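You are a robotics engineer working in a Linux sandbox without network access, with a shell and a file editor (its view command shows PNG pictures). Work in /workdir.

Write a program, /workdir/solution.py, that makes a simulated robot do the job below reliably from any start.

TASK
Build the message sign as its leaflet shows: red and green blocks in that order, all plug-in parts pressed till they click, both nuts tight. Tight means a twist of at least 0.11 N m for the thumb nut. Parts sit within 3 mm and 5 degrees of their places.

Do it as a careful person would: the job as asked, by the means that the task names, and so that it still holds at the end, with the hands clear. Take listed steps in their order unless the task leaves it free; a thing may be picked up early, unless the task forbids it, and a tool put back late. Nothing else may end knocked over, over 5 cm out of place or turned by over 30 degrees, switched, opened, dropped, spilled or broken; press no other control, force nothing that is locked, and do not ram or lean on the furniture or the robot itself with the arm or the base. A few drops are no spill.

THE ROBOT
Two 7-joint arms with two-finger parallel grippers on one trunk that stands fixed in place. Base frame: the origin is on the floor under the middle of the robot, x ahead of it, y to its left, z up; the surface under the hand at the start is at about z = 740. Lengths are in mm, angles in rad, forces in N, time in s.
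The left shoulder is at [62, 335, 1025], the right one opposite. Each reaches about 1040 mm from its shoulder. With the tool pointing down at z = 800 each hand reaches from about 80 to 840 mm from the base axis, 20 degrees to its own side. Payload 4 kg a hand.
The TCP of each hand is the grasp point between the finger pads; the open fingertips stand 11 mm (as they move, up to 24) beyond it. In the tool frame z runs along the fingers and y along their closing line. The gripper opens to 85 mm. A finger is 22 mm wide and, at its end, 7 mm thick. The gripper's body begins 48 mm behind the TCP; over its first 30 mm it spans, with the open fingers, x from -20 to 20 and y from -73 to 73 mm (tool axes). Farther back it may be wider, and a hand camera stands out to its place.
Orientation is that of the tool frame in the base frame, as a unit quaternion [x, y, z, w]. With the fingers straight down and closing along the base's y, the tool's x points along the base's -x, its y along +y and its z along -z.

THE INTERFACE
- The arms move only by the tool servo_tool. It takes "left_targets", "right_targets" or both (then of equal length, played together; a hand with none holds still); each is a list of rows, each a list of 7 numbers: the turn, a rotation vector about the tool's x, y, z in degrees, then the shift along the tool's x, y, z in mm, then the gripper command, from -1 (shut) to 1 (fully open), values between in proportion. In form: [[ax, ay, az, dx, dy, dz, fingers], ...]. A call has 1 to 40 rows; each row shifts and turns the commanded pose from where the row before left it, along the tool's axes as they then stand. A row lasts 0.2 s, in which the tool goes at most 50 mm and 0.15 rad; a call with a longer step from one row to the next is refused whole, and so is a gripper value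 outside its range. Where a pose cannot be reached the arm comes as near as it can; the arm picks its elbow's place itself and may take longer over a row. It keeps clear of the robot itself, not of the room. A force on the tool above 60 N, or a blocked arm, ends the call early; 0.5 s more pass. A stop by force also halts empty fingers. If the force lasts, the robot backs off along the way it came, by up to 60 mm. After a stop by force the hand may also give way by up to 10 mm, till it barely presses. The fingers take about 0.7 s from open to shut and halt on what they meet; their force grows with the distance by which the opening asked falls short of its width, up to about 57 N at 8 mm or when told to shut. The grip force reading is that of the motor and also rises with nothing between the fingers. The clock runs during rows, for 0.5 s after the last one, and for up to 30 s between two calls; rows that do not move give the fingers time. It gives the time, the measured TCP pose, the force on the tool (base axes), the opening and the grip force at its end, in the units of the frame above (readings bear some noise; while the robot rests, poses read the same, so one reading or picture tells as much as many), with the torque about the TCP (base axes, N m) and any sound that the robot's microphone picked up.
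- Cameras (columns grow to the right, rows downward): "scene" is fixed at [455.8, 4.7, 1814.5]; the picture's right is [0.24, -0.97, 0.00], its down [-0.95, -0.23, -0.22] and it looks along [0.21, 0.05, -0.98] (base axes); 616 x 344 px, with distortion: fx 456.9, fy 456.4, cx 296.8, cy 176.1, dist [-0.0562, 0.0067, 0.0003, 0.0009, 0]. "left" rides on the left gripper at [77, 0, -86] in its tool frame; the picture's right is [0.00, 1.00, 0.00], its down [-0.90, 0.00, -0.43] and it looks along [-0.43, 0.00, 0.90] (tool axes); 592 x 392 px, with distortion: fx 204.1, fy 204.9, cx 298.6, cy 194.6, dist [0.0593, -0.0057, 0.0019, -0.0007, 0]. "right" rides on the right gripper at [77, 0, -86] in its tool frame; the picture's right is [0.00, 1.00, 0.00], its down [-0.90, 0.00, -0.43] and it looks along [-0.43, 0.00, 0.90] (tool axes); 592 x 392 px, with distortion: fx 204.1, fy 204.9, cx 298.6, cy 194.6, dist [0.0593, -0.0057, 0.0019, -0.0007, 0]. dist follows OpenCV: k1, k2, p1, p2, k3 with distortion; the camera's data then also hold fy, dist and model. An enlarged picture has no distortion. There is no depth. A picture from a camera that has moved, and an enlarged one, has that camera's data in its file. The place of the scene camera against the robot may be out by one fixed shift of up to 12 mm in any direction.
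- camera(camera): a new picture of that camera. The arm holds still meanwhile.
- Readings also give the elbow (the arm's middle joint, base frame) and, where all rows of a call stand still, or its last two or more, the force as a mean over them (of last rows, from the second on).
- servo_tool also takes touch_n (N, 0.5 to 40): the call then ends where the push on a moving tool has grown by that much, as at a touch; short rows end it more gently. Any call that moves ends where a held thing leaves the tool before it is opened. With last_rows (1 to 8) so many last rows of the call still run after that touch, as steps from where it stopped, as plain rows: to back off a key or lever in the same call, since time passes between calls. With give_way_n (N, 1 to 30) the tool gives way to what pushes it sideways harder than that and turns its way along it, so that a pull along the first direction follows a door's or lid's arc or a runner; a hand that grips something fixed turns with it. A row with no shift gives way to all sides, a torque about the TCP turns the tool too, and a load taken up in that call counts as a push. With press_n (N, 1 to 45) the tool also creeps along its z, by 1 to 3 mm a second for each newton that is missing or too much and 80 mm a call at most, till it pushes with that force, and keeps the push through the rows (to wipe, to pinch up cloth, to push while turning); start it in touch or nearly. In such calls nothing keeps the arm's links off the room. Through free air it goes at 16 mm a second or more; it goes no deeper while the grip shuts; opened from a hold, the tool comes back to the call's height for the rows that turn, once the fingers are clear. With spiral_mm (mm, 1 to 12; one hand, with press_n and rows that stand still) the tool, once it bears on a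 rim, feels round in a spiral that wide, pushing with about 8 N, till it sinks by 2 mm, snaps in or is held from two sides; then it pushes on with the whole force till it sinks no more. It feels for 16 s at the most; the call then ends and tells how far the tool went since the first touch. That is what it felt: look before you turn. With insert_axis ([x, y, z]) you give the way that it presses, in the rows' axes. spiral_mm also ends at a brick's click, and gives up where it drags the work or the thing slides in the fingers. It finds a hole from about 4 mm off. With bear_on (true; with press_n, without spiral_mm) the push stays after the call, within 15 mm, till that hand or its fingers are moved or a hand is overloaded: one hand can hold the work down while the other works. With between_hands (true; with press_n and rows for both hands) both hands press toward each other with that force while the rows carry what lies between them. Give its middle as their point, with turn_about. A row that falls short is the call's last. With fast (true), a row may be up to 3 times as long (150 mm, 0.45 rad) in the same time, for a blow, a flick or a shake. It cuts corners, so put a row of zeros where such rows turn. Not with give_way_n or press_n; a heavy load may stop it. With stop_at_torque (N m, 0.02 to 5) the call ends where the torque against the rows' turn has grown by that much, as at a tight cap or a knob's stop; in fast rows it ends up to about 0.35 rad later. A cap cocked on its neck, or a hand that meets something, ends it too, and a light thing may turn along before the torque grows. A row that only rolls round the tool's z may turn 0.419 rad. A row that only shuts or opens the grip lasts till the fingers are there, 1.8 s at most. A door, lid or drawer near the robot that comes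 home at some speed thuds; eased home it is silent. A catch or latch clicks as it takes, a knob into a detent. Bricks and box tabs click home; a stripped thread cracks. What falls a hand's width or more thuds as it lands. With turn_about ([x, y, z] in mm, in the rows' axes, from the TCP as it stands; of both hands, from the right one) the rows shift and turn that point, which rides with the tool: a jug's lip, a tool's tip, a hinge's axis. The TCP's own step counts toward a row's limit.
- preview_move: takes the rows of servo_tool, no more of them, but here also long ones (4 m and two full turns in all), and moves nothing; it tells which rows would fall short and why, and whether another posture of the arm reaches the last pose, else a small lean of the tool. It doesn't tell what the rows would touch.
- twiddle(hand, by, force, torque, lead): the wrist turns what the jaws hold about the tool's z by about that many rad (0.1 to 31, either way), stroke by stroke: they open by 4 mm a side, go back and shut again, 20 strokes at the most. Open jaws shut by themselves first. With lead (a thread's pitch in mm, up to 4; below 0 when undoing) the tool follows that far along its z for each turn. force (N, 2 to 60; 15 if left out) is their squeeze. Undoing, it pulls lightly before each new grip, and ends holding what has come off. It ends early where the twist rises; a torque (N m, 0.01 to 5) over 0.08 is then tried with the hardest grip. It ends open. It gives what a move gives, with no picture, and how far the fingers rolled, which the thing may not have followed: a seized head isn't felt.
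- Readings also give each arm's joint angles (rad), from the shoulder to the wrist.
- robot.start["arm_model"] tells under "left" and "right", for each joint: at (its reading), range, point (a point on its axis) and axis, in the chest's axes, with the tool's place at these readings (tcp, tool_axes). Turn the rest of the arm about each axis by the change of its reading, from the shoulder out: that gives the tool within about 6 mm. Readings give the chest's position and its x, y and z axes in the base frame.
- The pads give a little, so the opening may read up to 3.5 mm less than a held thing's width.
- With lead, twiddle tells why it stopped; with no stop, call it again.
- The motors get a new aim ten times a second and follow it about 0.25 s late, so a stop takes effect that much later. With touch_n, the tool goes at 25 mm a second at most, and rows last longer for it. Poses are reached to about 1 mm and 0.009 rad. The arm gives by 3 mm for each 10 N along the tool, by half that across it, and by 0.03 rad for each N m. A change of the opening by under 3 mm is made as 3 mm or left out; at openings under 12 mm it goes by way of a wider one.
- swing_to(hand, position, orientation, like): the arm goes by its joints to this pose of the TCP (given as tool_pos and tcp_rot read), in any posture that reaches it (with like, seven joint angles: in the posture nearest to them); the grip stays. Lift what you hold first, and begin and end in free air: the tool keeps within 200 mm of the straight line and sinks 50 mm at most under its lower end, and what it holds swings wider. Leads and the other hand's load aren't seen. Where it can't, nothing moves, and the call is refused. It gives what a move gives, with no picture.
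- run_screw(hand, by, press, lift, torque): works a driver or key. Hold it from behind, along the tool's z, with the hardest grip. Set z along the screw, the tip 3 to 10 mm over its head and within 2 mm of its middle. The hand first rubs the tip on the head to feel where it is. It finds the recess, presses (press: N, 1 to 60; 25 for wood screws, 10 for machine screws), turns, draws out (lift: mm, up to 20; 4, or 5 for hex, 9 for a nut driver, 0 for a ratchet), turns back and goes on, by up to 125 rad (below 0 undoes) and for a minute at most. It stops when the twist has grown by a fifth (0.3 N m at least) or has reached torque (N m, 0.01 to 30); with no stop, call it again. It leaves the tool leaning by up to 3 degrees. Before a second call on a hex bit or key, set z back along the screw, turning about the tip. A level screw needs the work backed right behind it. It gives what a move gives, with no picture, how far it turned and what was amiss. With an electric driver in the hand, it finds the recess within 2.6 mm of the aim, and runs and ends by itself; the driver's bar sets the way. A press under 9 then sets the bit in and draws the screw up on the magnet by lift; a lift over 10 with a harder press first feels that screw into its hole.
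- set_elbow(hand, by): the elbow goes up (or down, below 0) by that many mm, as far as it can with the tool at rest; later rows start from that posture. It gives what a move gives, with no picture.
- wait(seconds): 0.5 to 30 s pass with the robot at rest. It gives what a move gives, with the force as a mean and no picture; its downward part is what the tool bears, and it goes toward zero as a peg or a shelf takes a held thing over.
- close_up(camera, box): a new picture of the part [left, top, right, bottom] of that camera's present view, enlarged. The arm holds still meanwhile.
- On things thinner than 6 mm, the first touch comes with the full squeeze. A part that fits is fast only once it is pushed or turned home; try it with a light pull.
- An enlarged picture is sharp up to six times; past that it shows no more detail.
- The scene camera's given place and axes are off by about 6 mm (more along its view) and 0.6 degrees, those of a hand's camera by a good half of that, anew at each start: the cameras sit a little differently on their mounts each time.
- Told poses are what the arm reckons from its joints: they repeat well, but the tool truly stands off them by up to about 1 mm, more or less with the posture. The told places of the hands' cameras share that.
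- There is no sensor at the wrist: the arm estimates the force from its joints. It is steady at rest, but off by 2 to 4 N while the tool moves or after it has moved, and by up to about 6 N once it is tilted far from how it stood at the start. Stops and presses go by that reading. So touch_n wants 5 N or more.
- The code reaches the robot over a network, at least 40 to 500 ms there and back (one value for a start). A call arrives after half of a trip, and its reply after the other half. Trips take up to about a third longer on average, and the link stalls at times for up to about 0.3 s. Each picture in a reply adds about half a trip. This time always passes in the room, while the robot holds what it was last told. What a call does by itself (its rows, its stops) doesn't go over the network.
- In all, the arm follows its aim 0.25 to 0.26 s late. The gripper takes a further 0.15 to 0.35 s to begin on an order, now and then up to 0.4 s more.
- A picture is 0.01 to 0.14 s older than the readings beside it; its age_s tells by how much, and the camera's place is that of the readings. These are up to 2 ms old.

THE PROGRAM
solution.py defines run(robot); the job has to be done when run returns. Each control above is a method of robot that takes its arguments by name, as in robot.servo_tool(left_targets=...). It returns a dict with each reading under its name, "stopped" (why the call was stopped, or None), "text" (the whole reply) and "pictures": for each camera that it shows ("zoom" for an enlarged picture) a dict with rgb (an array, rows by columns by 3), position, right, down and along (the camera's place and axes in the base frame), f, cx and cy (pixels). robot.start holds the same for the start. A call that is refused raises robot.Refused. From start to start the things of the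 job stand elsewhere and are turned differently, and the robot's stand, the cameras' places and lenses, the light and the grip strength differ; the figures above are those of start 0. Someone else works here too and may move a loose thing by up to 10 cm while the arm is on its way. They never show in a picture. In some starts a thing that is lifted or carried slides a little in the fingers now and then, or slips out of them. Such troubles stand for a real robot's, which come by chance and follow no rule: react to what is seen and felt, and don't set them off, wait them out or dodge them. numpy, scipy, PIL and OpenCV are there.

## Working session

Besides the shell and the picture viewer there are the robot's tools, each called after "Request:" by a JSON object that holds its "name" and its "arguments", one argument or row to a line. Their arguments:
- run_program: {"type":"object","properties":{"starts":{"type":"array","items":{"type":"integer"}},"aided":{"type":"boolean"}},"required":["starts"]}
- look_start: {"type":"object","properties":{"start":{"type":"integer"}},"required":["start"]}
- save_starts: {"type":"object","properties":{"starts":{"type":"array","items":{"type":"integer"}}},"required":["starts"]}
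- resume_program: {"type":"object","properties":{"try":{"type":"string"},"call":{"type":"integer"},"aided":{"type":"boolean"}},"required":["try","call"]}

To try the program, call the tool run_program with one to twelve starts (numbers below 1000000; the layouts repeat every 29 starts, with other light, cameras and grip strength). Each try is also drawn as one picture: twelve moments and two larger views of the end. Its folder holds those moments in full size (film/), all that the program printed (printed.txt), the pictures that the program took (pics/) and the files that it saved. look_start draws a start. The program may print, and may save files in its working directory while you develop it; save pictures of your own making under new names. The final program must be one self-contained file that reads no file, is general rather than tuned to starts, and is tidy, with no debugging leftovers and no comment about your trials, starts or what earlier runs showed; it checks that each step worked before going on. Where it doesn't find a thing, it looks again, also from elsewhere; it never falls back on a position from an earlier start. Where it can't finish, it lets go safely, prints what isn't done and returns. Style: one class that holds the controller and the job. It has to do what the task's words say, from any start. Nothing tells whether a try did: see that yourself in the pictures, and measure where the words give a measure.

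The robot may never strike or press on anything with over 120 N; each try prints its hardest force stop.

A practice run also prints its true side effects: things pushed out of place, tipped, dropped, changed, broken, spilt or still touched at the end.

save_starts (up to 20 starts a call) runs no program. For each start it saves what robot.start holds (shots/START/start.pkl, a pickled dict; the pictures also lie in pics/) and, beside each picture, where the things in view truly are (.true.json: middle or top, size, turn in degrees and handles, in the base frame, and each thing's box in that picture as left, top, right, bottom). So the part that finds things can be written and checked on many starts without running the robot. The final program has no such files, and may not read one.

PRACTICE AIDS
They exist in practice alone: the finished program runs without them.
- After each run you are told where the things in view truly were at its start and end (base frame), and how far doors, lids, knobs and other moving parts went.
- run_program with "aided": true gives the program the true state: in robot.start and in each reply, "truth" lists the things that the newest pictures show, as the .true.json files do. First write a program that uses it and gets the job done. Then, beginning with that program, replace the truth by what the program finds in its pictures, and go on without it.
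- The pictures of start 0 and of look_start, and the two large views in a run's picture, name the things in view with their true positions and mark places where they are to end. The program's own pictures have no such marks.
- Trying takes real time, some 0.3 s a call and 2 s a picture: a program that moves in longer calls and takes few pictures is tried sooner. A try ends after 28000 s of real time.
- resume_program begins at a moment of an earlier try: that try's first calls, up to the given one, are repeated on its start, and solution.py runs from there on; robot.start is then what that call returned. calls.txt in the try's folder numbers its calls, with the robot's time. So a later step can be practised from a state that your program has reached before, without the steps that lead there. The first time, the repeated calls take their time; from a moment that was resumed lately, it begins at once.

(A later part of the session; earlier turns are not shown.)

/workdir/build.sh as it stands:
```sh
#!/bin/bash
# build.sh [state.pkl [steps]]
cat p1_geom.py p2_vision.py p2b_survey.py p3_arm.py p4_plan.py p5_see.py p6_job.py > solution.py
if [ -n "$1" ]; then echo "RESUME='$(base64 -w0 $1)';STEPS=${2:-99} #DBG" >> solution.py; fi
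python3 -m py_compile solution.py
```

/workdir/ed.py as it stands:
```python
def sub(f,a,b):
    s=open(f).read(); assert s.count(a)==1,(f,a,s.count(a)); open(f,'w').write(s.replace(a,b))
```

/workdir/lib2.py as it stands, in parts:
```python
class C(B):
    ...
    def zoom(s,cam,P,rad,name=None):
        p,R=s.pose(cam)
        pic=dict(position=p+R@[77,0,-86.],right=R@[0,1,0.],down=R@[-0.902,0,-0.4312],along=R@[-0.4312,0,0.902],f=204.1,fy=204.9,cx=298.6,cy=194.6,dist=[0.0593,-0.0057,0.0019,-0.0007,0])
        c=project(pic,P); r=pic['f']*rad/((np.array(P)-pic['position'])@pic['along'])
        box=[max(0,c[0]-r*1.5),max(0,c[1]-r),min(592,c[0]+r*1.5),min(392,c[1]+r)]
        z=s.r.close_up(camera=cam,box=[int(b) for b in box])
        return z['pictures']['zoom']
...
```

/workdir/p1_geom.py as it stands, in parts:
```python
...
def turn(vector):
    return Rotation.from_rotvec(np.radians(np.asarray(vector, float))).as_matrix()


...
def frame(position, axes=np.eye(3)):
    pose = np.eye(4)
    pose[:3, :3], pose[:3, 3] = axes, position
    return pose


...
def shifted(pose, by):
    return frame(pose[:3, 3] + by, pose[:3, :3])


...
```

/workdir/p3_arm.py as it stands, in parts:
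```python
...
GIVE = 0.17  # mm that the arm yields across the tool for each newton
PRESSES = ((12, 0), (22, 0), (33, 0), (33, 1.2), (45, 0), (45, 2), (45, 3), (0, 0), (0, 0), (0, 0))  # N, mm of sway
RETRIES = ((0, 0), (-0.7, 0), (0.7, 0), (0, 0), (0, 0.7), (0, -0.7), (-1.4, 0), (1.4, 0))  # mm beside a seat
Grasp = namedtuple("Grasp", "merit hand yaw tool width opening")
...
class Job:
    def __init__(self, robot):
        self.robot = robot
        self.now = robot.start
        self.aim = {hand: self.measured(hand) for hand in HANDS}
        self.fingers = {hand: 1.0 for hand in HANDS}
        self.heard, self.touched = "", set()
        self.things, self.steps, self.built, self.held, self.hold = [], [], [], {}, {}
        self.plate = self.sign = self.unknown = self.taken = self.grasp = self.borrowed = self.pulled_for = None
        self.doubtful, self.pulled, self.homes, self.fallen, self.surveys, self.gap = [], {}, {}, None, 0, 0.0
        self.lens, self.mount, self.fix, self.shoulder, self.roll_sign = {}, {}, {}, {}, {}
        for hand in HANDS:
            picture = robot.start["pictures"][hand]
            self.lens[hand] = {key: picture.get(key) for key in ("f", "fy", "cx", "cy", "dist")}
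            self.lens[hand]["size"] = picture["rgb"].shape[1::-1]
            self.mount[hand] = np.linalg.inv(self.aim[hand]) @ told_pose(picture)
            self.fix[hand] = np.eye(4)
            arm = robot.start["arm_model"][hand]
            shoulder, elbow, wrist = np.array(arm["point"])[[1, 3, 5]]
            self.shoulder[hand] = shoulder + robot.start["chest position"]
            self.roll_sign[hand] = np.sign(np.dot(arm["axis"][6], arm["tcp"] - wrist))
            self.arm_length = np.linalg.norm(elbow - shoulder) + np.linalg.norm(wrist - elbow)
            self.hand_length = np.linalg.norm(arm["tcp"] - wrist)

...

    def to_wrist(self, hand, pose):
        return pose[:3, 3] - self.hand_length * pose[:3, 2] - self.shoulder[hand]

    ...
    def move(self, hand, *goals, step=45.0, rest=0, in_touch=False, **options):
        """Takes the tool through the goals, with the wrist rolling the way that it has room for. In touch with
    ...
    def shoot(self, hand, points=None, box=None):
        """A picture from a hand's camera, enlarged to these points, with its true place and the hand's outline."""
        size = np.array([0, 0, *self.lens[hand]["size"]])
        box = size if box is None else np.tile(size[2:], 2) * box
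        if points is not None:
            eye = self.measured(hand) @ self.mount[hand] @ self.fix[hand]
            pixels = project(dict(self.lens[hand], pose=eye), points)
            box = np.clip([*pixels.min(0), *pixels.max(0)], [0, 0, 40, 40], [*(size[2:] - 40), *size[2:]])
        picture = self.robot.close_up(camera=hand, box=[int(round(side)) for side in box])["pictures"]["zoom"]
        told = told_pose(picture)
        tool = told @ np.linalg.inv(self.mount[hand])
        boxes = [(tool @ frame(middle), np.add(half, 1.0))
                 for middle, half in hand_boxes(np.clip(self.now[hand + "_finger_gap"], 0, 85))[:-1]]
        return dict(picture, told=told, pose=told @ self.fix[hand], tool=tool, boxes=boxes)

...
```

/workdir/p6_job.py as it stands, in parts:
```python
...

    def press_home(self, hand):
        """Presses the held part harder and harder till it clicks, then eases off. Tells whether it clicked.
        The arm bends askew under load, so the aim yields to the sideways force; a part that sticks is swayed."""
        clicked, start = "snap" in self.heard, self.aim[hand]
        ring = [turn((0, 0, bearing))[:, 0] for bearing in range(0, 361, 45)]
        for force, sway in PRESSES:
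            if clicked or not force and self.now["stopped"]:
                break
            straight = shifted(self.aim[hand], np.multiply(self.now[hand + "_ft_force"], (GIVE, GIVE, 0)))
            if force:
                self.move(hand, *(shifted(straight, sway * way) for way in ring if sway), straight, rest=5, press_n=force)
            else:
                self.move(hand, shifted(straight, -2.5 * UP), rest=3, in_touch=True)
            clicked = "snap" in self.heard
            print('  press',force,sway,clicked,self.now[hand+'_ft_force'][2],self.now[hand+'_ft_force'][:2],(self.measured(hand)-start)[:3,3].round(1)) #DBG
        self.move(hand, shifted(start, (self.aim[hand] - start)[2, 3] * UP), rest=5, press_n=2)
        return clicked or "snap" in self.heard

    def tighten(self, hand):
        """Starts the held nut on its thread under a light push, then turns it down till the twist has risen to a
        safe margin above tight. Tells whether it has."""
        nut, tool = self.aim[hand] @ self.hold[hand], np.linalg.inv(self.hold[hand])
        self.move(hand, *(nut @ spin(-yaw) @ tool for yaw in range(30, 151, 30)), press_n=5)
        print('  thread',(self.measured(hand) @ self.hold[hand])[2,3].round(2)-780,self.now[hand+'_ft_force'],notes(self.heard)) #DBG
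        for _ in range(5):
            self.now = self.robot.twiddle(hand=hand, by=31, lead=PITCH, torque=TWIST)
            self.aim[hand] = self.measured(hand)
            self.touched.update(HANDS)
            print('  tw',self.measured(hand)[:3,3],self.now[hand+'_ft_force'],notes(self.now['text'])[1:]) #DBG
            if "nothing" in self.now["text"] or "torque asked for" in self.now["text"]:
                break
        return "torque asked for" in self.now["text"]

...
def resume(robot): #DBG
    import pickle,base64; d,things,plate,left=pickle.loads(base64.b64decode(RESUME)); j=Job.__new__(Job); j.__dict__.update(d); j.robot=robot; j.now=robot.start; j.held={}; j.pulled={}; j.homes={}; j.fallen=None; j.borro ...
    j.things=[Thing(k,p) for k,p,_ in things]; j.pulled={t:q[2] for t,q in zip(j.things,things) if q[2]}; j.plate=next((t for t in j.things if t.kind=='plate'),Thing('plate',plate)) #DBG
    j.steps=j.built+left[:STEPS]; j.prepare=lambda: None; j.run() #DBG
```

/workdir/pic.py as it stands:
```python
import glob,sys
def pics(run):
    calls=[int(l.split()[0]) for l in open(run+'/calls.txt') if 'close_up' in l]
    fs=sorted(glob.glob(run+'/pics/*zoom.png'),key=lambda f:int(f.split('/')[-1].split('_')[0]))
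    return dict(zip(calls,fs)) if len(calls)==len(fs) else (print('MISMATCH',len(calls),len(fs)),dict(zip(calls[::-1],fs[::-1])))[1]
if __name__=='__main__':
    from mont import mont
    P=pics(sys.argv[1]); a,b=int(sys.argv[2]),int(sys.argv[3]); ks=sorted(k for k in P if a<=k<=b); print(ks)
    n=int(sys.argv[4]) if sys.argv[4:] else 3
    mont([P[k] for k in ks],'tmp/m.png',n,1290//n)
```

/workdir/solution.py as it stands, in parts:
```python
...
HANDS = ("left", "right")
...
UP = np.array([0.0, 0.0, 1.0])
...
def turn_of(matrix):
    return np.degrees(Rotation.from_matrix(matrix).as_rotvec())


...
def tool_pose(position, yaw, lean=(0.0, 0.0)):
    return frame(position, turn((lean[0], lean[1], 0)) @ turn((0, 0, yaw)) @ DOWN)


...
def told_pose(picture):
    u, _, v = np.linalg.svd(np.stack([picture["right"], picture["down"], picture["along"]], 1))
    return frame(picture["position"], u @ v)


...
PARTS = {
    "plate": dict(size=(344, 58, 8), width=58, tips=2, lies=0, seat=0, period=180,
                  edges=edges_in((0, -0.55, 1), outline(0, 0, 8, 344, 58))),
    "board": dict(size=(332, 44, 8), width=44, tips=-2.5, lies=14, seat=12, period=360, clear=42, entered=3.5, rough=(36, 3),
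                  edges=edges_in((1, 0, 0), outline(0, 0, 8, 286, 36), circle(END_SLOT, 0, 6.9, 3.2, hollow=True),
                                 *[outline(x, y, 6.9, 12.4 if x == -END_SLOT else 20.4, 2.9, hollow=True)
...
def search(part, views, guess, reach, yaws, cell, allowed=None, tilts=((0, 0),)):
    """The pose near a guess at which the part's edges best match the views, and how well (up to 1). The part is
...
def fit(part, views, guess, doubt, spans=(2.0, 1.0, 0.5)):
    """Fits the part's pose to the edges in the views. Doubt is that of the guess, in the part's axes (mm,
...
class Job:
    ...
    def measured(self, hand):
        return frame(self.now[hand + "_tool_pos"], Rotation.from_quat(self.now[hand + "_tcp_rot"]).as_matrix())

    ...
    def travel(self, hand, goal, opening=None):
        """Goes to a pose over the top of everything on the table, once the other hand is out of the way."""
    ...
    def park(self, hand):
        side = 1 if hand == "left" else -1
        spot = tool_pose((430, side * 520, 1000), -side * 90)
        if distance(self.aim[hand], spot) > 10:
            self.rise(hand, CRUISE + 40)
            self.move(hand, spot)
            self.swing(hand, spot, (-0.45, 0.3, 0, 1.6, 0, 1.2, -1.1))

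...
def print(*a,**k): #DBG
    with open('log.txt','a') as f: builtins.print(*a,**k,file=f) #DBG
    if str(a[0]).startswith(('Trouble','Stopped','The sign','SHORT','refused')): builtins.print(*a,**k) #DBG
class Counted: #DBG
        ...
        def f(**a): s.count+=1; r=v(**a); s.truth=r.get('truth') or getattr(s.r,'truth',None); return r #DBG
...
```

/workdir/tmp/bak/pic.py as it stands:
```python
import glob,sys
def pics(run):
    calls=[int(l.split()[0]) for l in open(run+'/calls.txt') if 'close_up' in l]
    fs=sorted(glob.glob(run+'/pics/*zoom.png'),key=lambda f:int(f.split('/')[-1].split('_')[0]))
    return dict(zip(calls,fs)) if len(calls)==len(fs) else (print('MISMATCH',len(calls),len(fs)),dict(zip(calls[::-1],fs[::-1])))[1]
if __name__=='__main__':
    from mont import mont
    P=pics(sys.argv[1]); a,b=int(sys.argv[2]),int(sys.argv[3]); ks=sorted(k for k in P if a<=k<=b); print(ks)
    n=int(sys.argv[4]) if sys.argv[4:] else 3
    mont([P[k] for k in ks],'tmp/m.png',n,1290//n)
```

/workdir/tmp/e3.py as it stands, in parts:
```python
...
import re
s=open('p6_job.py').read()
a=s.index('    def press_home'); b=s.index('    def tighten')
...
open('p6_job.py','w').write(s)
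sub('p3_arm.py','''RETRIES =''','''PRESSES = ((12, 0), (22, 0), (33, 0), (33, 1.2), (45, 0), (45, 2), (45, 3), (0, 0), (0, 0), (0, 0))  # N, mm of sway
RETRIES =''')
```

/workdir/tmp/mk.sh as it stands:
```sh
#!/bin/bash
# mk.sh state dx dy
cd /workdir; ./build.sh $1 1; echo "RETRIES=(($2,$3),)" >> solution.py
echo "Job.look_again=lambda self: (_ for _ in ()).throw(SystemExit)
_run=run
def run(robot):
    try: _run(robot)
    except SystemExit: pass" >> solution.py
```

```bash
cd /workdir && ./build.sh && cat tmp/job.py | head -30; cat > tmp/z1.py <<'EOF'
from solution import *
from builtins import print
import json,glob,pickle,sys
from PIL import Image
from pic import pics
np.set_printoptions(suppress=True,precision=2,linewidth=170)
def load(f):
    v=json.load(open(f[:-4]+'.json')); v['rgb']=np.array(Image.open(f).convert('RGB')); v['told']=told_pose(v); return v
if __name__=='__main__':
  for run in sys.argv[1:]:
    run='runs/057_start'+run; P=pics(run)
    S=sorted(glob.glob(run+'/state_*.pkl'),key=lambda f:int(f.split('_')[-1][:-4])); N=[int(f.split('_')[-1][:-4]) for f in S]
    print(run)
    for s,a,b in list(zip(S,N,N[1:]))[2:6]:
        d,things,plate,left=pickle.load(open(s,'rb')); kind=left[0][0]
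        for k in [k for k in P if a<k<=b][:3]:
            v=load(P[k]); eye=v['told'][:3,3]
            aimpt=eye+v['told'][:3,2]*(754-eye[2])/v['told'][2,2]
            c=[p for kk,p,_ in things if kk==kind]; 
            ray=v['told'][:3,:3]@np.array([(v['rgb'].shape[1]/2-v['cx'])/v['f'],(v['rgb'].shape[0]/2-v['cy'])/v['f'],1]); pt=eye+ray*(754-eye[2])/ray[2]
            g=min(c,key=lambda p:np.linalg.norm(p[:2,3]-pt[:2]))
            hand='left' if 'left' in json.dumps(v.get('camera','')) or g[1,3]>0 else 'right'
            v['pose']=v['told']@d['fix'][hand]
            r,_=search(PARTS[kind],[v],g,(8,8),np.arange(0,90,2),0.5)
            p1,ag,_=fit(PARTS[kind],[v],r,(2,2,.01,.01,.01,2),spans=(1,.6,.4))
            p2,ag2,_=fit(PARTS[kind],[v],p1,(3,3,5,.01,.01,2),spans=(1,.6,.4))
            e=v['pose'][:3,3]-p1[:3,3]-14*UP
            print('  ',k,hand,'dist',round(np.linalg.norm(e)),'slant',round(np.degrees(np.arccos(e[2]/np.linalg.norm(e)))),'fixed',p1[:2,3],round(ag,2),'free',p2[:3,3],round(ag2,2),'age',v.get('age_s'))
EOF
./px tmp/z1.py 122 125 120
```

```text
import sys,pickle,builtins,glob,os
src=open('/workdir/solution.py').read()
exec(src); print=builtins.print
np.set_printoptions(suppress=True,precision=2,linewidth=170)
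def job(f):
    d,things,plate,left=pickle.load(open(f,'rb')); j=Job.__new__(Job); j.__dict__.update(d); j.things=[Thing(k,p) for k,p,_ in things]; j.plate=Thing('plate',plate); j.pulled={}; j.held={}; j.fallen=None; return j
runs/057_start122
   91 left dist 192 slant 35 fixed [526.74 169.92] 0.93 free [526.05 171.98 743.09] 1.0 age 0.028
   98 left dist 183 slant 24 fixed [521.11 173.73] 1.0 free [521.11 173.73 740.02] 1.0 age 0.023
   102 left dist 127 slant 37 fixed [520.99 173.69] 1.0 free [521.01 173.68 740.02] 1.0 age 0.039
   119 left dist 188 slant 33 fixed [659.06  92.17] 1.0 free [659.01  92.21 739.91] 1.0 age 0.044
   123 left dist 182 slant 25 fixed [658.79  91.61] 1.0 free [658.77  91.6  739.96] 1.0 age 0.019
   127 left dist 126 slant 37 fixed [658.72  91.07] 1.0 free [658.73  91.07 740.01] 1.0 age 0.042
   147 left dist 187 slant 34 fixed [560.78 288.5 ] 1.0 free [560.91 288.49 740.2 ] 1.0 age 0.039
   151 left dist 182 slant 24 fixed [560.99 288.25] 1.0 free [560.92 288.18 739.8 ] 1.0 age 0.045
   155 left dist 126 slant 37 fixed [561.08 287.33] 1.0 free [561.07 287.33 739.98] 1.0 age 0.044
   177 right dist 185 slant 35 fixed [ 490.26 -410.55] 0.69 free [ 490.44 -410.72  740.35] 0.69 age 0.029
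   181 right dist 182 slant 33 fixed [ 490.17 -410.59] 0.71 free [ 490.22 -410.54  740.12] 0.71 age 0.025
   185 right dist 180 slant 27 fixed [ 483.99 -408.92] 0.66 free [ 484.06 -409.01  740.24] 0.66 age 0.021
runs/057_start125
   91 left dist 183 slant 34 fixed [623.02  75.12] 0.88 free [623.51  73.47 737.38] 0.91 age 0.036
   98 left dist 179 slant 26 fixed [624.78  75.46] 1.0 free [624.73  75.35 740.26] 1.0 age 0.02
   102 left dist 123 slant 38 fixed [623.94  75.85] 0.99 free [623.86  75.65 740.28] 0.99 age 0.036
   123 right dist 184 slant 33 fixed [ 509.24 -543.12] 0.69 free [ 509.24 -543.12  740.  ] 0.69 age 0.031
   127 right dist 183 slant 27 fixed [ 509.02 -542.91] 0.71 free [ 509.1  -542.89  740.16] 0.71 age 0.038
   131 right dist 128 slant 41 fixed [ 509.46 -542.67] 0.66 free [ 509.45 -542.68  739.98] 0.66 age 0.03
   189 right dist 182 slant 32 fixed [ 516.13 -535.63] 1.0 free [ 516.15 -535.64  740.04] 1.0 age 0.047
   193 right dist 179 slant 25 fixed [ 515.76 -535.89] 1.0 free [ 515.81 -535.88  740.11] 1.0 age 0.027
   197 right dist 123 slant 37 fixed [ 515.76 -535.38] 1.0 free [ 516.03 -535.31  740.38] 1.0 age 0.039
   273 right dist 183 slant 33 fixed [ 506.22 -544.43] 0.69 free [ 506.26 -544.48  740.1 ] 0.69 age 0.029
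   277 right dist 183 slant 27 fixed [ 506.02 -544.41] 0.7 free [ 506.08 -544.39  740.13] 0.7 age 0.018
   281 right dist 129 slant 41 fixed [ 505.63 -544.3 ] 0.66 free [ 505.95 -544.2   740.42] 0.66 age 0.041
runs/057_start120
   143 left dist 264 slant 17 fixed [515.68 107.95] 0.21 free [515.54 107.88 753.49] 0.21 age 0.031
   148 left dist 265 slant 34 fixed [518.36 106.95] 0.14 free [518.18 106.71 753.69] 0.15 age 0.019
   152 left dist 171 slant 58 fixed [519.84 107.98] 0.18 free [519.85 107.95 753.58] 0.19 age 0.04
   195 left dist 184 slant 35 fixed [606.26 199.89] 1.0 free [606.38 199.77 740.26] 1.0 age 0.036
   199 left dist 179 slant 25 fixed [606.13 199.56] 1.0 free [606.24 199.56 740.22] 1.0 age 0.025
   203 left dist 123 slant 38 fixed [606.16 199.91] 1.0 free [606.17 199.91 740.02] 1.0 age 0.025
   221 left dist 183 slant 34 fixed [607.14 112.11] 1.0 free [607.25 111.87 740.39] 1.0 age 0.015
   228 left dist 178 slant 25 fixed [608.26 114.11] 0.63 free [607.66 112.26 735.83] 1.0 age 0.02
   233 left dist 121 slant 37 fixed [608.82 115.48] 0.41 free [607.76 112.33 735.66] 1.0 age 0.032
   253 right dist 187 slant 33 fixed [ 626.98 -429.85] 1.0 free [ 626.9  -429.82  739.87] 1.0 age 0.035
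   257 right dist 183 slant 24 fixed [ 626.87 -430.1 ] 1.0 free [ 626.85 -430.11  739.96] 1.0 age 0.038
   261 right dist 126 slant 36 fixed [ 627.57 -430.47] 1.0 free [ 627.39 -430.55  739.73] 1.0 age 0.034
```

```bash
cd /workdir && cat > tmp/z2.py <<'EOF'
from solution import *
from builtins import print
import glob,pickle
np.set_printoptions(suppress=True,precision=2,linewidth=170)
for run in sorted(glob.glob('runs/057*')):
    d=pickle.load(open(glob.glob(run+'/state_*.pkl')[0],'rb'))[0]
    print(run[-3:],*[(h,d['mount'][h][:3,3],turn_of(d['mount'][h][:3,:3])) for h in HANDS])
EOF
./px tmp/z2.py | sed 's/array//g'; cat runs/057_start122/pics/000_left.json | head -c 700; echo; python3 - <<'EOF'
import glob
f=sorted(glob.glob('/workdir/runs/057_start122/pics/*zoom.json'))[30]; print(open(f).read()[:800])
EOF
```

```text
119 ('left', ([ 77.1,   0. , -85.6]), ([-20.04, -20.03,  88.53])) ('right', ([ 77.1,  -0.3, -85.7]), ([-19.97, -20.01,  88.52]))
120 ('left', ([ 77.37,   0.27, -86.15]), ([-19.99, -20.02,  88.35])) ('right', ([ 77.23,  -0.3 , -85.85]), ([-19.99, -19.93,  88.39]))
121 ('left', ([ 77.03,  -0.45, -85.85]), ([-19.92, -19.91,  88.45])) ('right', ([ 76.9 ,  -0.05, -85.5 ]), ([-19.92, -19.99,  88.42]))
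122 ('left', ([ 76.03,  -0.3 , -85.85]), ([-19.99, -19.94,  88.39])) ('right', ([ 76.17,   0.4 , -85.35]), ([-20.  , -20.01,  88.41]))
123 ('left', ([ 76.7,  -0.9, -85.7]), ([-20.03, -19.93,  88.33])) ('right', ([ 76.3,  -0.3, -85.4]), ([-19.99, -20.02,  88.39]))
124 ('left', ([ 77.17,  -0.65, -85.85]), ([-20.09, -19.94,  88.34])) ('right', ([ 76.3 ,  -0.17, -85.7 ]), ([-20.02, -19.87,  88.34]))
125 ('left', ([ 77. ,   0.4, -85.3]), ([-19.95, -20.1 ,  88.43])) ('right', ([ 77.37,  -0.2 , -85.35]), ([-19.98, -20.03,  88.43]))
126 ('left', ([ 76.4,   0. , -85.8]), ([-20.  , -20.06,  88.43])) ('right', ([ 76.56,   0.14, -85.81]), ([-19.99, -19.94,  88.46]))
127 ('left', ([ 77. ,  -0.2, -85.8]), ([-19.88, -19.97,  88.45])) ('right', ([ 76.33,  -0.26, -85.65]), ([-19.86, -19.92,  88.37]))
128 ('left', ([ 77.1,  -0.7, -85.8]), ([-19.92, -19.99,  88.52])) ('right', ([ 75.9 ,  -0.33, -85.5 ]), ([-19.95, -20.01,  88.51]))
129 ('left', ([ 76.57,   0.1 , -85.85]), ([-19.98, -19.93,  88.31])) ('right', ([ 76.23,   0.47, -84.55]), ([-19.94, -19.99,  88.34]))
130 ('left', ([ 76.7,   0.3, -85.9]), ([-20.07, -19.94,  88.41])) ('right', ([ 77. ,   0.6, -85.4]), ([-20.05, -19.93,  88.42]))
{"position": [414.3, 234.1, 1068.4], "right": [0.0, 1.0, 0.0005], "down": [0.9021, -0.0003, 0.4317], "along": [0.4317, 0.0005, -0.9021], "f": 204.1, "cx": 298.6, "cy": 194.6, "fy": 204.9, "dist": [0.0593, -0.0057, 0.0019, -0.0007, 0], "model": "radial", "age_s": 0.04}
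{"position": [491.6, 276.2, 908.1], "right": [0.9535, 0.3014, 0.0019], "down": [0.2713, -0.8609, 0.4303], "along": [0.1313, -0.4099, -0.9027], "f": 567.9, "cx": 281.0, "cy": 145.3, "age_s": 0.028}
```

```bash
cd /workdir && ./build.sh && cat >> solution.py <<'EOF'
def run(robot):
    np.set_printoptions(suppress=True,precision=2,linewidth=170)
    j=Job(robot)
    def rep(h):
        r=robot.close_up(camera=h, box=[0,0,592,392]); t=told_pose(r['pictures']['zoom'])
        m=np.linalg.inv(j.measured(h))@t
        s=''
        if h+'_tool_pos' in r:
            j.now=r; s=(np.linalg.inv(j.measured(h))@t)[:3,3]
        builtins.print(h,m[:3,3],turn_of(m[:3,:3]),s,j.measured(h)[:3,3], j.now[h+'_tcp_rot'])
        return r
    for h in HANDS: builtins.print(h,j.mount[h][:3,3],robot.start[h+'_tool_pos'],robot.start[h+'_tcp_rot'])
    for h in HANDS: r=rep(h)
    builtins.print(list(r))
    for h in HANDS:
        j.park(h); rep(h)
    for h,s in (('left',1),('right',-1)):
        for p,y in (((600,200*s,900),90),((500,0,850),-90),((700,300*s,830),180),((600,100*s,830),150)):
            j.travel(h,tool_pose(p,y)); rep(h)
EOF
```

```text
(no output)
```

Request:
{"name": "run_program", "arguments": {
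  "starts": [122]
}}

```text
start 122: the program ran to its end; ended at 59 s after 33 calls; force stops 0; side effects: none; picture: runs/065_start122/film.png
truly, at the start (base frame, mm): sign back plate middle [538.0, -100.0, 764.0], turned -85.0 degrees; driver board middle [423.0, 68.0, 758.0], turned -81.0 degrees; sign surround middle [394.0, -294.0, 752.0], turned -97.0 degrees; sign window middle [748.0, 109.0, 755.0], turned -94.0 degrees; sign bezel middle [678.0, -285.0, 756.0], turned -88.0 degrees; green dot matrix block middle [521.0, 174.0, 747.0], turned -32.0 degrees; red dot matrix block middle [560.0, 288.0, 747.0], turned -139.0 degrees; red dot matrix block middle [570.0, -424.0, 747.0], turned -108.0 degrees; green dot matrix block middle [497.0, -402.0, 747.0], turned 121.0 degrees; red dot matrix block middle [658.0, 92.0, 747.0], turned 11.0 degrees; red dot matrix block middle [413.0, 323.0, 747.0], turned -49.0 degrees; controller card middle [658.0, -59.0, 747.0], turned -145.0 degrees; buzzer middle [610.0, -277.0, 748.0], turned -124.0 degrees; thumb nut middle [599.0, -486.0, 747.0], turned -8.0 degrees; thumb nut middle [408.0, -507.0, 747.0], turned -18.0 degrees; parts rest middle [423.0, 68.0, 747.0], turned -81.0 degrees
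truly, at the end (base frame, mm): sign back plate middle [538.0, -100.0, 764.0], turned -85.0 degrees; driver board middle [423.0, 68.0, 758.0], turned -81.0 degrees; sign surround middle [394.0, -294.0, 752.0], turned -97.0 degrees; sign window middle [748.0, 109.0, 755.0], turned -94.0 degrees; sign bezel middle [678.0, -285.0, 756.0], turned -88.0 degrees; green dot matrix block middle [521.0, 174.0, 747.0], turned -32.0 degrees; red dot matrix block middle [560.0, 288.0, 747.0], turned -139.0 degrees; red dot matrix block middle [570.0, -424.0, 747.0], turned -108.0 degrees; red dot matrix block middle [658.0, 92.0, 747.0], turned 11.0 degrees; red dot matrix block middle [413.0, 323.0, 747.0], turned -49.0 degrees; controller card middle [658.0, -59.0, 747.0], turned -145.0 degrees; buzzer middle [610.0, -277.0, 748.0], turned -124.0 degrees; thumb nut middle [599.0, -486.0, 747.0], turned -8.0 degrees; parts rest middle [678.0, -285.0, 747.0], turned -88.0 degrees; parts rest middle [423.0, 68.0, 747.0], turned -81.0 degrees; parts rest middle [748.0, 109.0, 747.0], turned -94.0 degrees
left [ 76.03  -0.3  -85.85] [490.5, 234.4, 982.7] [0.0, 1.0, 0.0, 0.001]
right [ 76.17   0.4  -85.35] [487.5, -239.1, 1036.9] [0.0, 1.0, 0.0, -0.001]
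left [ 75.93  -0.2  -85.85] [-19.99 -19.96  88.35]  [490.5 234.4 982.7] [0.0, 1.0, 0.0, 0.001]
right [ 76.17   0.6  -85.35] [-19.99 -20.01  88.39]  [ 487.5 -239.1 1036.9] [0.0, 1.0, 0.0, -0.001]
['stopped', 'text', '1.05 times; it has an f, cx and cy of its own', 'pictures']
left [ 76.58   0.4  -85.81] [-19.96 -19.94  88.5 ]  [430.1 519.5 999.7] [0.708, 0.706, 0.0, 0.001]
right [ 76.92  -0.6  -85.59] [-20.05 -19.96  88.37]  [ 430.4 -519.8 1000.3] [-0.706, 0.708, 0.0, -0.001]
left [ 77.14  -0.15 -85.93] [-19.98 -20.05  88.31]  [599.9 199.8 899.3] [-0.706, 0.708, 0.003, 0.0]
left [ 76.6   0.3 -85.8] [-20.   -19.95  88.33]  [500.1   0.2 849.9] [0.707, 0.707, 0.0, 0.0]
left [ 77.2  -0.1 -85.6] [-20.   -20.04  88.35]  [699.8 299.9 830.7] [1.0, -0.001, 0.0, -0.002]
left [ 77.05  -0.02 -85.9 ] [-19.99 -20.04  88.39]  [600.   99.5 829.7] [0.966, -0.258, 0.0, 0.0]
right [ 76.26   0.02 -85.58] [-19.99 -20.21  88.36]  [ 600.1 -199.8  899.6] [0.707, -0.707, 0.001, 0.002]
right [ 76.84   0.82 -85.43] [-19.98 -19.96  88.49]  [499.7   0.1 850.1] [0.707, 0.707, -0.001, 0.002]
right [ 77.4   -0.35 -85.2 ] [-19.97 -20.01  88.35]  [ 700.  -299.5  830.4] [1.0, -0.001, 0.0, 0.0]
right [ 76.96  -0.27 -85.64] [-19.93 -20.    88.37]  [ 600.1 -100.2  829.8] [0.966, -0.258, 0.0, -0.001]
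```

```bash
cd /workdir && ./build.sh && cat > tmp/z3.py <<'EOF'
from solution import *
from builtins import print
import glob,json
np.set_printoptions(suppress=True,precision=2,linewidth=170)
fs=sorted(glob.glob('runs/065_start122/pics/*zoom.json'))[2:]
goals=[tool_pose((430,520,1000),-90),tool_pose((430,-520,1000),90)]+[tool_pose(p,y) for s in(1,-1) for p,y in (((600,200*s,900),90),((500,0,850),-90),((700,300*s,830),180),((600,100*s,830),150))]
for f,g in zip(fs,goals):
    t=told_pose(json.load(open(f))); m=np.linalg.inv(g)@t
    print(m[:3,3],turn_of(m[:3,:3]))
for f in sorted(glob.glob('shots/*/pics/000_left.json'))[:3]: print(open(f).read()[:200])
EOF
./px tmp/z3.py; grep -n "rides on" -r start0 2>/dev/null | head -2 | cut -c1-300; python3 - <<'EOF'
import pickle,glob,numpy as np
from scipy.spatial.transform import Rotation as R
np.set_printoptions(suppress=True,precision=2,linewidth=170)
M=[]
for f in sorted(glob.glob('/workdir/shots/*/start.pkl')):
    s=pickle.load(open(f,'rb'))
    for h in('left','right'):
        p=s['pictures'][h]; Rm=R.from_quat(s[h+'_tcp_rot']).as_matrix(); M.append(Rm.T@(np.array(p['position'])-s[h+'_tool_pos']))
M=np.array(M); print(len(M),M.mean(0),M.std(0)); print([l for l in s['text'].split('\n') if 'rides' in l][:1])
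EOF
```

```text
[ 76.2   0.6 -85.4] [-20.07 -19.98  88.66]
[ 76.6  -0.9 -86. ] [-20.03 -19.87  88.56]
[ 77.7  -0.2 -84.9] [-20.34 -20.09  88.5 ]
[ 76.8   0.4 -85.7] [-20.   -19.95  88.33]
[ 77.    0.5 -86.3] [-19.8  -20.24  88.41]
[ 77.3    0.29 -85.6 ] [-20.   -20.02  88.29]
[ 75.7  -0.2 -85.5] [-19.86 -19.96  88.41]
[ 77.3   0.4 -85.2] [-20.23 -20.09  88.48]
[ 77.4  -0.7 -85.6] [-19.96 -20.04  88.46]
[ 77.19  -0.11 -85.4 ] [-19.88 -20.08  88.25]
{"position": [433.2, 364.7, 1139.6], "right": [-0.0002, 1.0, -0.0017], "down": [0.9018, 0.0009, 0.4323], "along": [0.4323, -0.0014, -0.9018], "f": 204.1, "cx": 298.6, "cy": 194.6, "fy": 204.9, "dist":
{"position": [421.9, 335.0, 1107.1], "right": [-0.0012, 1.0, -0.0008], "down": [0.9019, 0.0015, 0.432], "along": [0.432, -0.0002, -0.9019], "f": 204.1, "cx": 298.6, "cy": 194.6, "fy": 204.9, "dist": [
{"position": [421.6, 216.8, 1094.3], "right": [-0.003, 1.0, 0.0005], "down": [0.9018, 0.0025, 0.4322], "along": [0.4322, 0.0017, -0.9018], "f": 204.1, "cx": 298.6, "cy": 194.6, "fy": 204.9, "dist": [0
58 [ 76.78   0.01 -85.63] [0.38 0.32 0.31]
[]
```

```bash
cd /workdir && python3 - <<'EOF'
import glob,collections
C=collections.defaultdict(collections.Counter)
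for f in glob.glob('runs/05[37]*/log.txt')+glob.glob('runs/048*/log.txt'):
    kind=None;n=0
    for l in open(f):
        if l.startswith('lower'): kind=l.split()[1]; kind='block' if kind in('red','green') else kind; n=0
        if l.startswith('  press'):
            n+=1
            if l.split()[2]=='True': C[kind][n]+=1
            elif n==8: C[kind]['no']+=1
for k in C: print(k,sorted(C[k].items(),key=str))
EOF
cat > tmp/e4.py <<'EOF'
from ed import sub
s=open('p6_job.py').read()
a=s.index('    def press_home'); b=s.index('    def tighten')
s=s[:a]+'''    def press(self, hand, forces):
        """Presses the held part with each force in turn (None: a little further) till it clicks, then eases off.
        The arm bends askew under load, so the aim yields to the sideways force. Tells whether it clicked."""
        clicked, start = "snap" in self.heard, self.aim[hand]
        for force in forces:
            if clicked or not force and self.now["stopped"]:
                break
            straight = shifted(self.aim[hand], np.multiply(self.now[hand + "_ft_force"], (GIVE, GIVE, 0)))
            if force:
                self.move(hand, straight, rest=5, press_n=force)
            else:
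                self.move(hand, shifted(straight, -2.5 * UP), rest=3, in_touch=True)
            clicked = "snap" in self.heard
            print('  press',force,clicked,self.now[hand+'_ft_force'][2],self.now[hand+'_ft_force'][:2],(self.measured(hand)-start)[:3,3].round(1)) #DBG
        self.move(hand, shifted(start, (self.aim[hand] - start)[2, 3] * UP), rest=5, press_n=2)
        return clicked or "snap" in self.heard

    def press_home(self, hand):
        """Presses a plug-in part till it clicks. Its pins may stand on the lips of their slots, which already hold
        it fast enough to lift the board, so between the tries it stays down and feels round."""
        for forces in PRESSES:
            if self.press(hand, forces):
                return True
            start=self.measured(hand) #DBG
            self.move(hand, rest=3, press_n=8, spiral_mm=3)
            print('  spiral',(self.measured(hand)-start)[:3,3].round(1),self.now['stopped']) #DBG
        return "snap" in self.heard

'''+s[b:]
open('p6_job.py','w').write(s)
sub('p3_arm.py','''PRESSES = ((12, 0), (22, 0), (33, 0), (33, 1.2), (45, 0), (45, 2), (45, 3), (0, 0), (0, 0), (0, 0))  # N, mm of sway
''','''PRESSES = ((12, 22, 33, 45), (12, 22, 33, 45, 45, None), (12, 22, 33, 45, 45, None, None, None))
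''')
sub('p3_arm.py','''        self.lens, self.mount, self.fix, self.shoulder, self.roll_sign = {}, {}, {}, {}, {}
''','''        self.lens, self.mount, self.mounts, self.fix, self.shoulder, self.roll_sign = {}, {}, {}, {}, {}, {}
''')
sub('p3_arm.py','''            self.mount[hand] = np.linalg.inv(self.aim[hand]) @ told_pose(picture)
''','''            self.note_mount(hand, told_pose(picture))
''')
sub('p3_arm.py','''    def to_wrist(''','''    def note_mount(self, hand, told):
        """The tool's readings are noisy, so the camera's place on it is the median over all its pictures."""
        mount = np.linalg.inv(self.measured(hand)) @ told
        self.mounts.setdefault(hand, []).append([mount[:3, 3], turn_of(mount[:3, :3])])
        position, rotation = np.median(self.mounts[hand], 0)
        self.mount[hand] = frame(position, turn(rotation))

    def to_wrist(''')
sub('p3_arm.py','''        told = told_pose(picture)
        tool =''','''        told = told_pose(picture)
        self.note_mount(hand, told)
        tool =''')
sub('p6_job.py','''j.steps=j.built+left[:STEPS];''','''j.mounts=d.get('mounts') or {h:[[m[:3,3],turn_of(m[:3,:3])]]*99 for h,m in j.mount.items()}; j.steps=j.built+left[:STEPS];''')
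EOF
./px tmp/e4.py; tmp/mk.sh runs/057_start122/state_317.pkl 0 0
```

```text
block [('no', 14), (2, 21), (3, 84), (4, 34)]
buzzer [('no', 3), (2, 11), (3, 11)]
card [('no', 4), (2, 3), (3, 14), (4, 1)]
```

Request:
{"name": "resume_program", "arguments": {
  "try": "057_start122",
  "call": 317
}}

```text
start 122: the program ran to its end; ended at 610 s after 44 calls; force stops 0; side effects: none; picture: runs/066_start122/film.png
truly, at the start (base frame, mm): sign back plate middle [538.0, -100.0, 764.0], turned -85.0 degrees; driver board middle [423.0, 68.0, 758.0], turned -81.0 degrees; sign surround middle [394.0, -294.0, 752.0], turned -97.0 degrees; sign window middle [748.0, 109.0, 755.0], turned -94.0 degrees; sign bezel middle [678.0, -285.0, 756.0], turned -88.0 degrees; green dot matrix block middle [521.0, 174.0, 747.0], turned -32.0 degrees; red dot matrix block middle [560.0, 288.0, 747.0], turned -139.0 degrees; red dot matrix block middle [570.0, -424.0, 747.0], turned -108.0 degrees; green dot matrix block middle [497.0, -402.0, 747.0], turned 121.0 degrees; red dot matrix block middle [658.0, 92.0, 747.0], turned 11.0 degrees; red dot matrix block middle [413.0, 323.0, 747.0], turned -49.0 degrees; controller card middle [658.0, -59.0, 747.0], turned -145.0 degrees; buzzer middle [610.0, -277.0, 748.0], turned -124.0 degrees; thumb nut middle [599.0, -486.0, 747.0], turned -8.0 degrees; thumb nut middle [408.0, -507.0, 747.0], turned -18.0 degrees; parts rest middle [423.0, 68.0, 747.0], turned -81.0 degrees
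truly, at the end (base frame, mm): sign back plate middle [535.0, -100.0, 764.0], turned -85.0 degrees; driver board middle [535.0, -100.0, 756.0], turned -85.0 degrees; sign surround middle [394.0, -294.0, 752.0], turned -97.0 degrees; sign window middle [748.0, 109.0, 755.0], turned -94.0 degrees; sign bezel middle [678.0, -285.0, 756.0], turned -88.0 degrees; green dot matrix block middle [527.0, -3.0, 762.0], turned -85.0 degrees; red dot matrix block middle [534.0, -81.0, 762.0], turned 95.0 degrees; red dot matrix block middle [540.0, -158.0, 762.0], turned -85.0 degrees; green dot matrix block middle [537.0, -119.0, 762.0], turned -85.0 degrees; red dot matrix block middle [530.0, -42.0, 762.0], turned -85.0 degrees; red dot matrix block middle [543.0, -197.0, 762.0], turned -85.0 degrees; controller card middle [546.0, -232.0, 763.0], turned -85.0 degrees; buzzer middle [524.0, 32.0, 762.0], turned -29.0 degrees; thumb nut middle [599.0, -486.0, 747.0], turned -8.0 degrees; thumb nut middle [408.0, -507.0, 747.0], turned -18.0 degrees; power lead middle [519.0, -625.0, 743.0]
The sign is built.
```

```bash
cd /workdir && grep -E "lower|press|taken|sign|spiral" $(ls -d runs/* | tail -1)/log.txt | cut -c1-170; tmp/mk.sh runs/057_start128/state_345.pkl 0 0
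```

```text
  taken 0.68 [-1.41  0.   -0.01] [-0.04  0.07 -0.24]
  sign 0.96 [534.96 -99.11 739.91] 94.71 [0.11 0.27 0.26]
lower card right [-0.05  0.07  4.08] True False 
  press 12 False 12.0 [-4.4, 0.4] [ 0.1  0.1 -0.2]
  press 22 False 22.8 [-6.0, -1.1] [ 0.2  0.2 -0.3]
  press 33 False 31.7 [-7.0, -1.3] [ 0.1  0.1 -0.4]
  press 45 False 44.7 [-8.6, -3.4] [ 0.  -0.8 -2.2]
  spiral [ 0.2 -2.2  0. ] stopped in row 3 (right hand): it sank and bears again, or is held from two sides; the commanded pose is now the measured one
  press 12 False 12.3 [-5.0, 1.1] [ 0.3  0.3 -0.1]
  press 22 False 21.4 [-6.2, -0.4] [ 0.3  0.4 -0.4]
  press 33 False 32.3 [-7.7, -1.9] [ 0.3  0.4 -0.5]
  press 45 False 44.8 [-9.5, -2.6] [ 0.2  0.7 -0.7]
  press 45 False 45.5 [-6.4, -2.3] [ 0.1  0.7 -0.8]
  press None False 49.2 [-7.5, -2.8] [ 0.1  0.7 -0.8]
  spiral [-1.4 -1.7  0. ] stopped in row 3 (right hand): it sank and bears again, or is held from two sides; the commanded pose is now the measured one
  press 12 False 11.3 [-5.1, -0.6] [ 0.1  0.3 -0.1]
  press 22 False 22.3 [-7.1, -2.1] [ 0.   0.4 -0.2]
  press 33 True 31.6 [-7.2, -2.1] [ 0.1  0.3 -2.3]
The sign is built.
```

Request:
{"name": "resume_program", "arguments": {
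  "try": "057_start128",
  "call": 345
}}

```text
start 128: the program ran to its end; ended at 736 s after 65 calls; force stops 0; side effects: none; picture: runs/067_start128/film.png
truly, at the start (base frame, mm): sign back plate middle [665.0, 76.0, 764.0], turned -98.0 degrees; driver board middle [526.0, 247.0, 758.0], turned -99.0 degrees; sign surround middle [510.0, -128.0, 752.0], turned -84.0 degrees; sign window middle [828.0, 267.0, 755.0], turned -87.0 degrees; sign bezel middle [776.0, -105.0, 756.0], turned -88.0 degrees; green dot matrix block middle [731.0, 448.0, 747.0], turned 7.0 degrees; red dot matrix block middle [633.0, 291.0, 747.0], turned -110.0 degrees; red dot matrix block middle [659.0, -145.0, 747.0], turned 102.0 degrees; green dot matrix block middle [657.0, -355.0, 747.0], turned 25.0 degrees; red dot matrix block middle [711.0, 295.0, 747.0], turned 138.0 degrees; red dot matrix block middle [636.0, 398.0, 747.0], turned 114.0 degrees; controller card middle [817.0, -316.0, 747.0], turned 11.0 degrees; buzzer middle [584.0, -195.0, 748.0], turned 45.0 degrees; thumb nut middle [565.0, -391.0, 747.0], turned -3.0 degrees; thumb nut middle [644.0, -222.0, 747.0], turned 52.0 degrees; parts rest middle [526.0, 247.0, 747.0], turned -99.0 degrees
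truly, at the end (base frame, mm): sign back plate middle [662.0, 75.0, 764.0], turned -98.0 degrees; driver board middle [662.0, 75.0, 756.0], turned -98.0 degrees; sign surround middle [510.0, -128.0, 752.0], turned -84.0 degrees; sign window middle [828.0, 267.0, 755.0], turned -87.0 degrees; sign bezel middle [776.0, -105.0, 756.0], turned -88.0 degrees; green dot matrix block middle [676.0, 171.0, 762.0], turned -98.0 degrees; red dot matrix block middle [665.0, 94.0, 762.0], turned 82.0 degrees; red dot matrix block middle [653.0, 18.0, 762.0], turned 82.0 degrees; green dot matrix block middle [659.0, 56.0, 762.0], turned -98.0 degrees; red dot matrix block middle [670.0, 133.0, 762.0], turned 82.0 degrees; red dot matrix block middle [648.0, -21.0, 762.0], turned 82.0 degrees; controller card middle [643.0, -55.0, 762.0], turned 82.0 degrees; buzzer middle [681.0, 206.0, 762.0], turned -23.0 degrees; thumb nut middle [565.0, -391.0, 747.0], turned -3.0 degrees; thumb nut middle [644.0, -222.0, 747.0], turned 52.0 degrees; power lead middle [619.0, -475.0, 743.0]
SHORT right  [ 0.25 -0.43 -4.09] 0.25963834806778113 234 [-0.284, 0.304, 0.26, 1.67, -0.087, 1.178, -1.002] [179.9, -371.0, 1425.9] [1.6, 0.0, -0.8] []
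The sign is built.
```

```bash
cd /workdir && grep -E "lower|press|taken|sign|spiral" $(ls -d runs/* | tail -1)/log.txt | cut -c1-170
```

```text
  taken 0.82 [-0.9   0.07 -0.01] [-0.01  0.09  0.21]
  taken 0.76 [-1.22  0.    0.01] [ 0.01 -0.11  0.  ]
  sign 1.0 [664.82  75.08 739.81] 81.87 [0.11 0.29 0.26]
lower card right [0.09 0.66 4.42] True False 
  press 12 False 13.1 [-4.5, -1.5] [ 0.3  0.7 -0.7]
  press 22 False 22.4 [-6.6, -3.6] [ 0.3  0.7 -0.7]
  press 33 False 32.6 [-9.4, -5.1] [ 0.2  0.6 -1. ]
  press 45 False 45.7 [-13.0, -6.8] [-0.  -0.  -2.2]
  spiral [-3.  -3.8  0.9] stopped in row 3 (right hand): it sank and bears again, or is held from two sides; the commanded pose is now the measured one
  press 12 False 12.5 [-4.9, -3.3] [-0.1  0.8 -0.6]
  press 22 False 22.2 [-5.4, -4.8] [-0.1  1.6 -2.8]
  press 33 True 32.1 [-8.9, -5.9] [ 0.3  2.  -5. ]
The sign is built.
```

```bash
cd /workdir && sed -n '/== step window/,$p' runs/057_start130/log.txt | grep -v rough | cut -c1-220 | head -24; n=$(grep "== step window" runs/057_start130/log.txt | head -1 | awk '{print $NF}'); python3 pic.py runs/057_start130 $((n+14)) $((n+28)) 2
```

```text
== step window 0 t 543 call 340
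  locate window 0.74 0.93 [796.8 247.6 753.6] 91.2
  locate rest 0.84 0.95 [796.9 247.1 740. ] 91.2
drag left True [0.  0.1 0.1]
    None 9.9 [0.8, 0.3, 0.7]
  locate window 0.73 0.94 [773.3 247.5 753.7] 91.07
  locate window 0.74 0.96 [773.  247.2 753.9] 91.06
pick window left 8.3 0 [ 0.2 -0.5  0.4] None
  taken 1.0 [-0.67 -0.09 -0.  ] [-0.    0.03 -0.2 ]
SHORT left stopped in row 4 (left hand): the held thing left the tool; the commanded pose is now the measured one [103.54 114.15   0.31] 4.23488729458159 156 [0.211, 0.944, 0.07, 1.023, -0.061, 1.182, -1.67] [395.0, 263.
Trouble: the window slipped.
  FALLEN window 0.83 [723.3 215.9 748.8] 89.3 [  0.6 -16.3] spot [675. 145.]
Trouble: the window cannot be taken where it lies.
  FALLEN window 0.89 [722.8 215.5 749.2] 89.4 [  0.8 -15.8] spot [723. 216.]
Trouble: the window cannot be taken where it lies.
  FALLEN window 0.85 [722.8 215.5 749.2] 89.5 [  1. -16.] spot [723. 216.]
Trouble: the window cannot be taken where it lies.
stock [('rest', 532, 204, 87), ('rest', 782, -138, 84), ('rest', 773, 247, 92), ('bezel', 779, -138, 84), ('window', 722, 216, 90), ('rest', 722, 216, 90), ('nut', 524, -412, 0), ('nut', 624, -386, 0), ('holder', 689, -2
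== step window 0 t 740 call 408
  locate window 0.31 0.19 [721.6 213.6 754. ] 89.44
  locate window 0.55 0.3 [721.6 213.2 754. ] 89.31
  locate window 0.45 0.24 [721.5 213.9 754. ] 89.29
Trouble: the window is not where it was seen.
  FALLEN window 0.81 [723.1 215.8 748.9] 89.3 [  0.6 -15.8] spot [722. 216.]
[356, 358, 362, 368]
```

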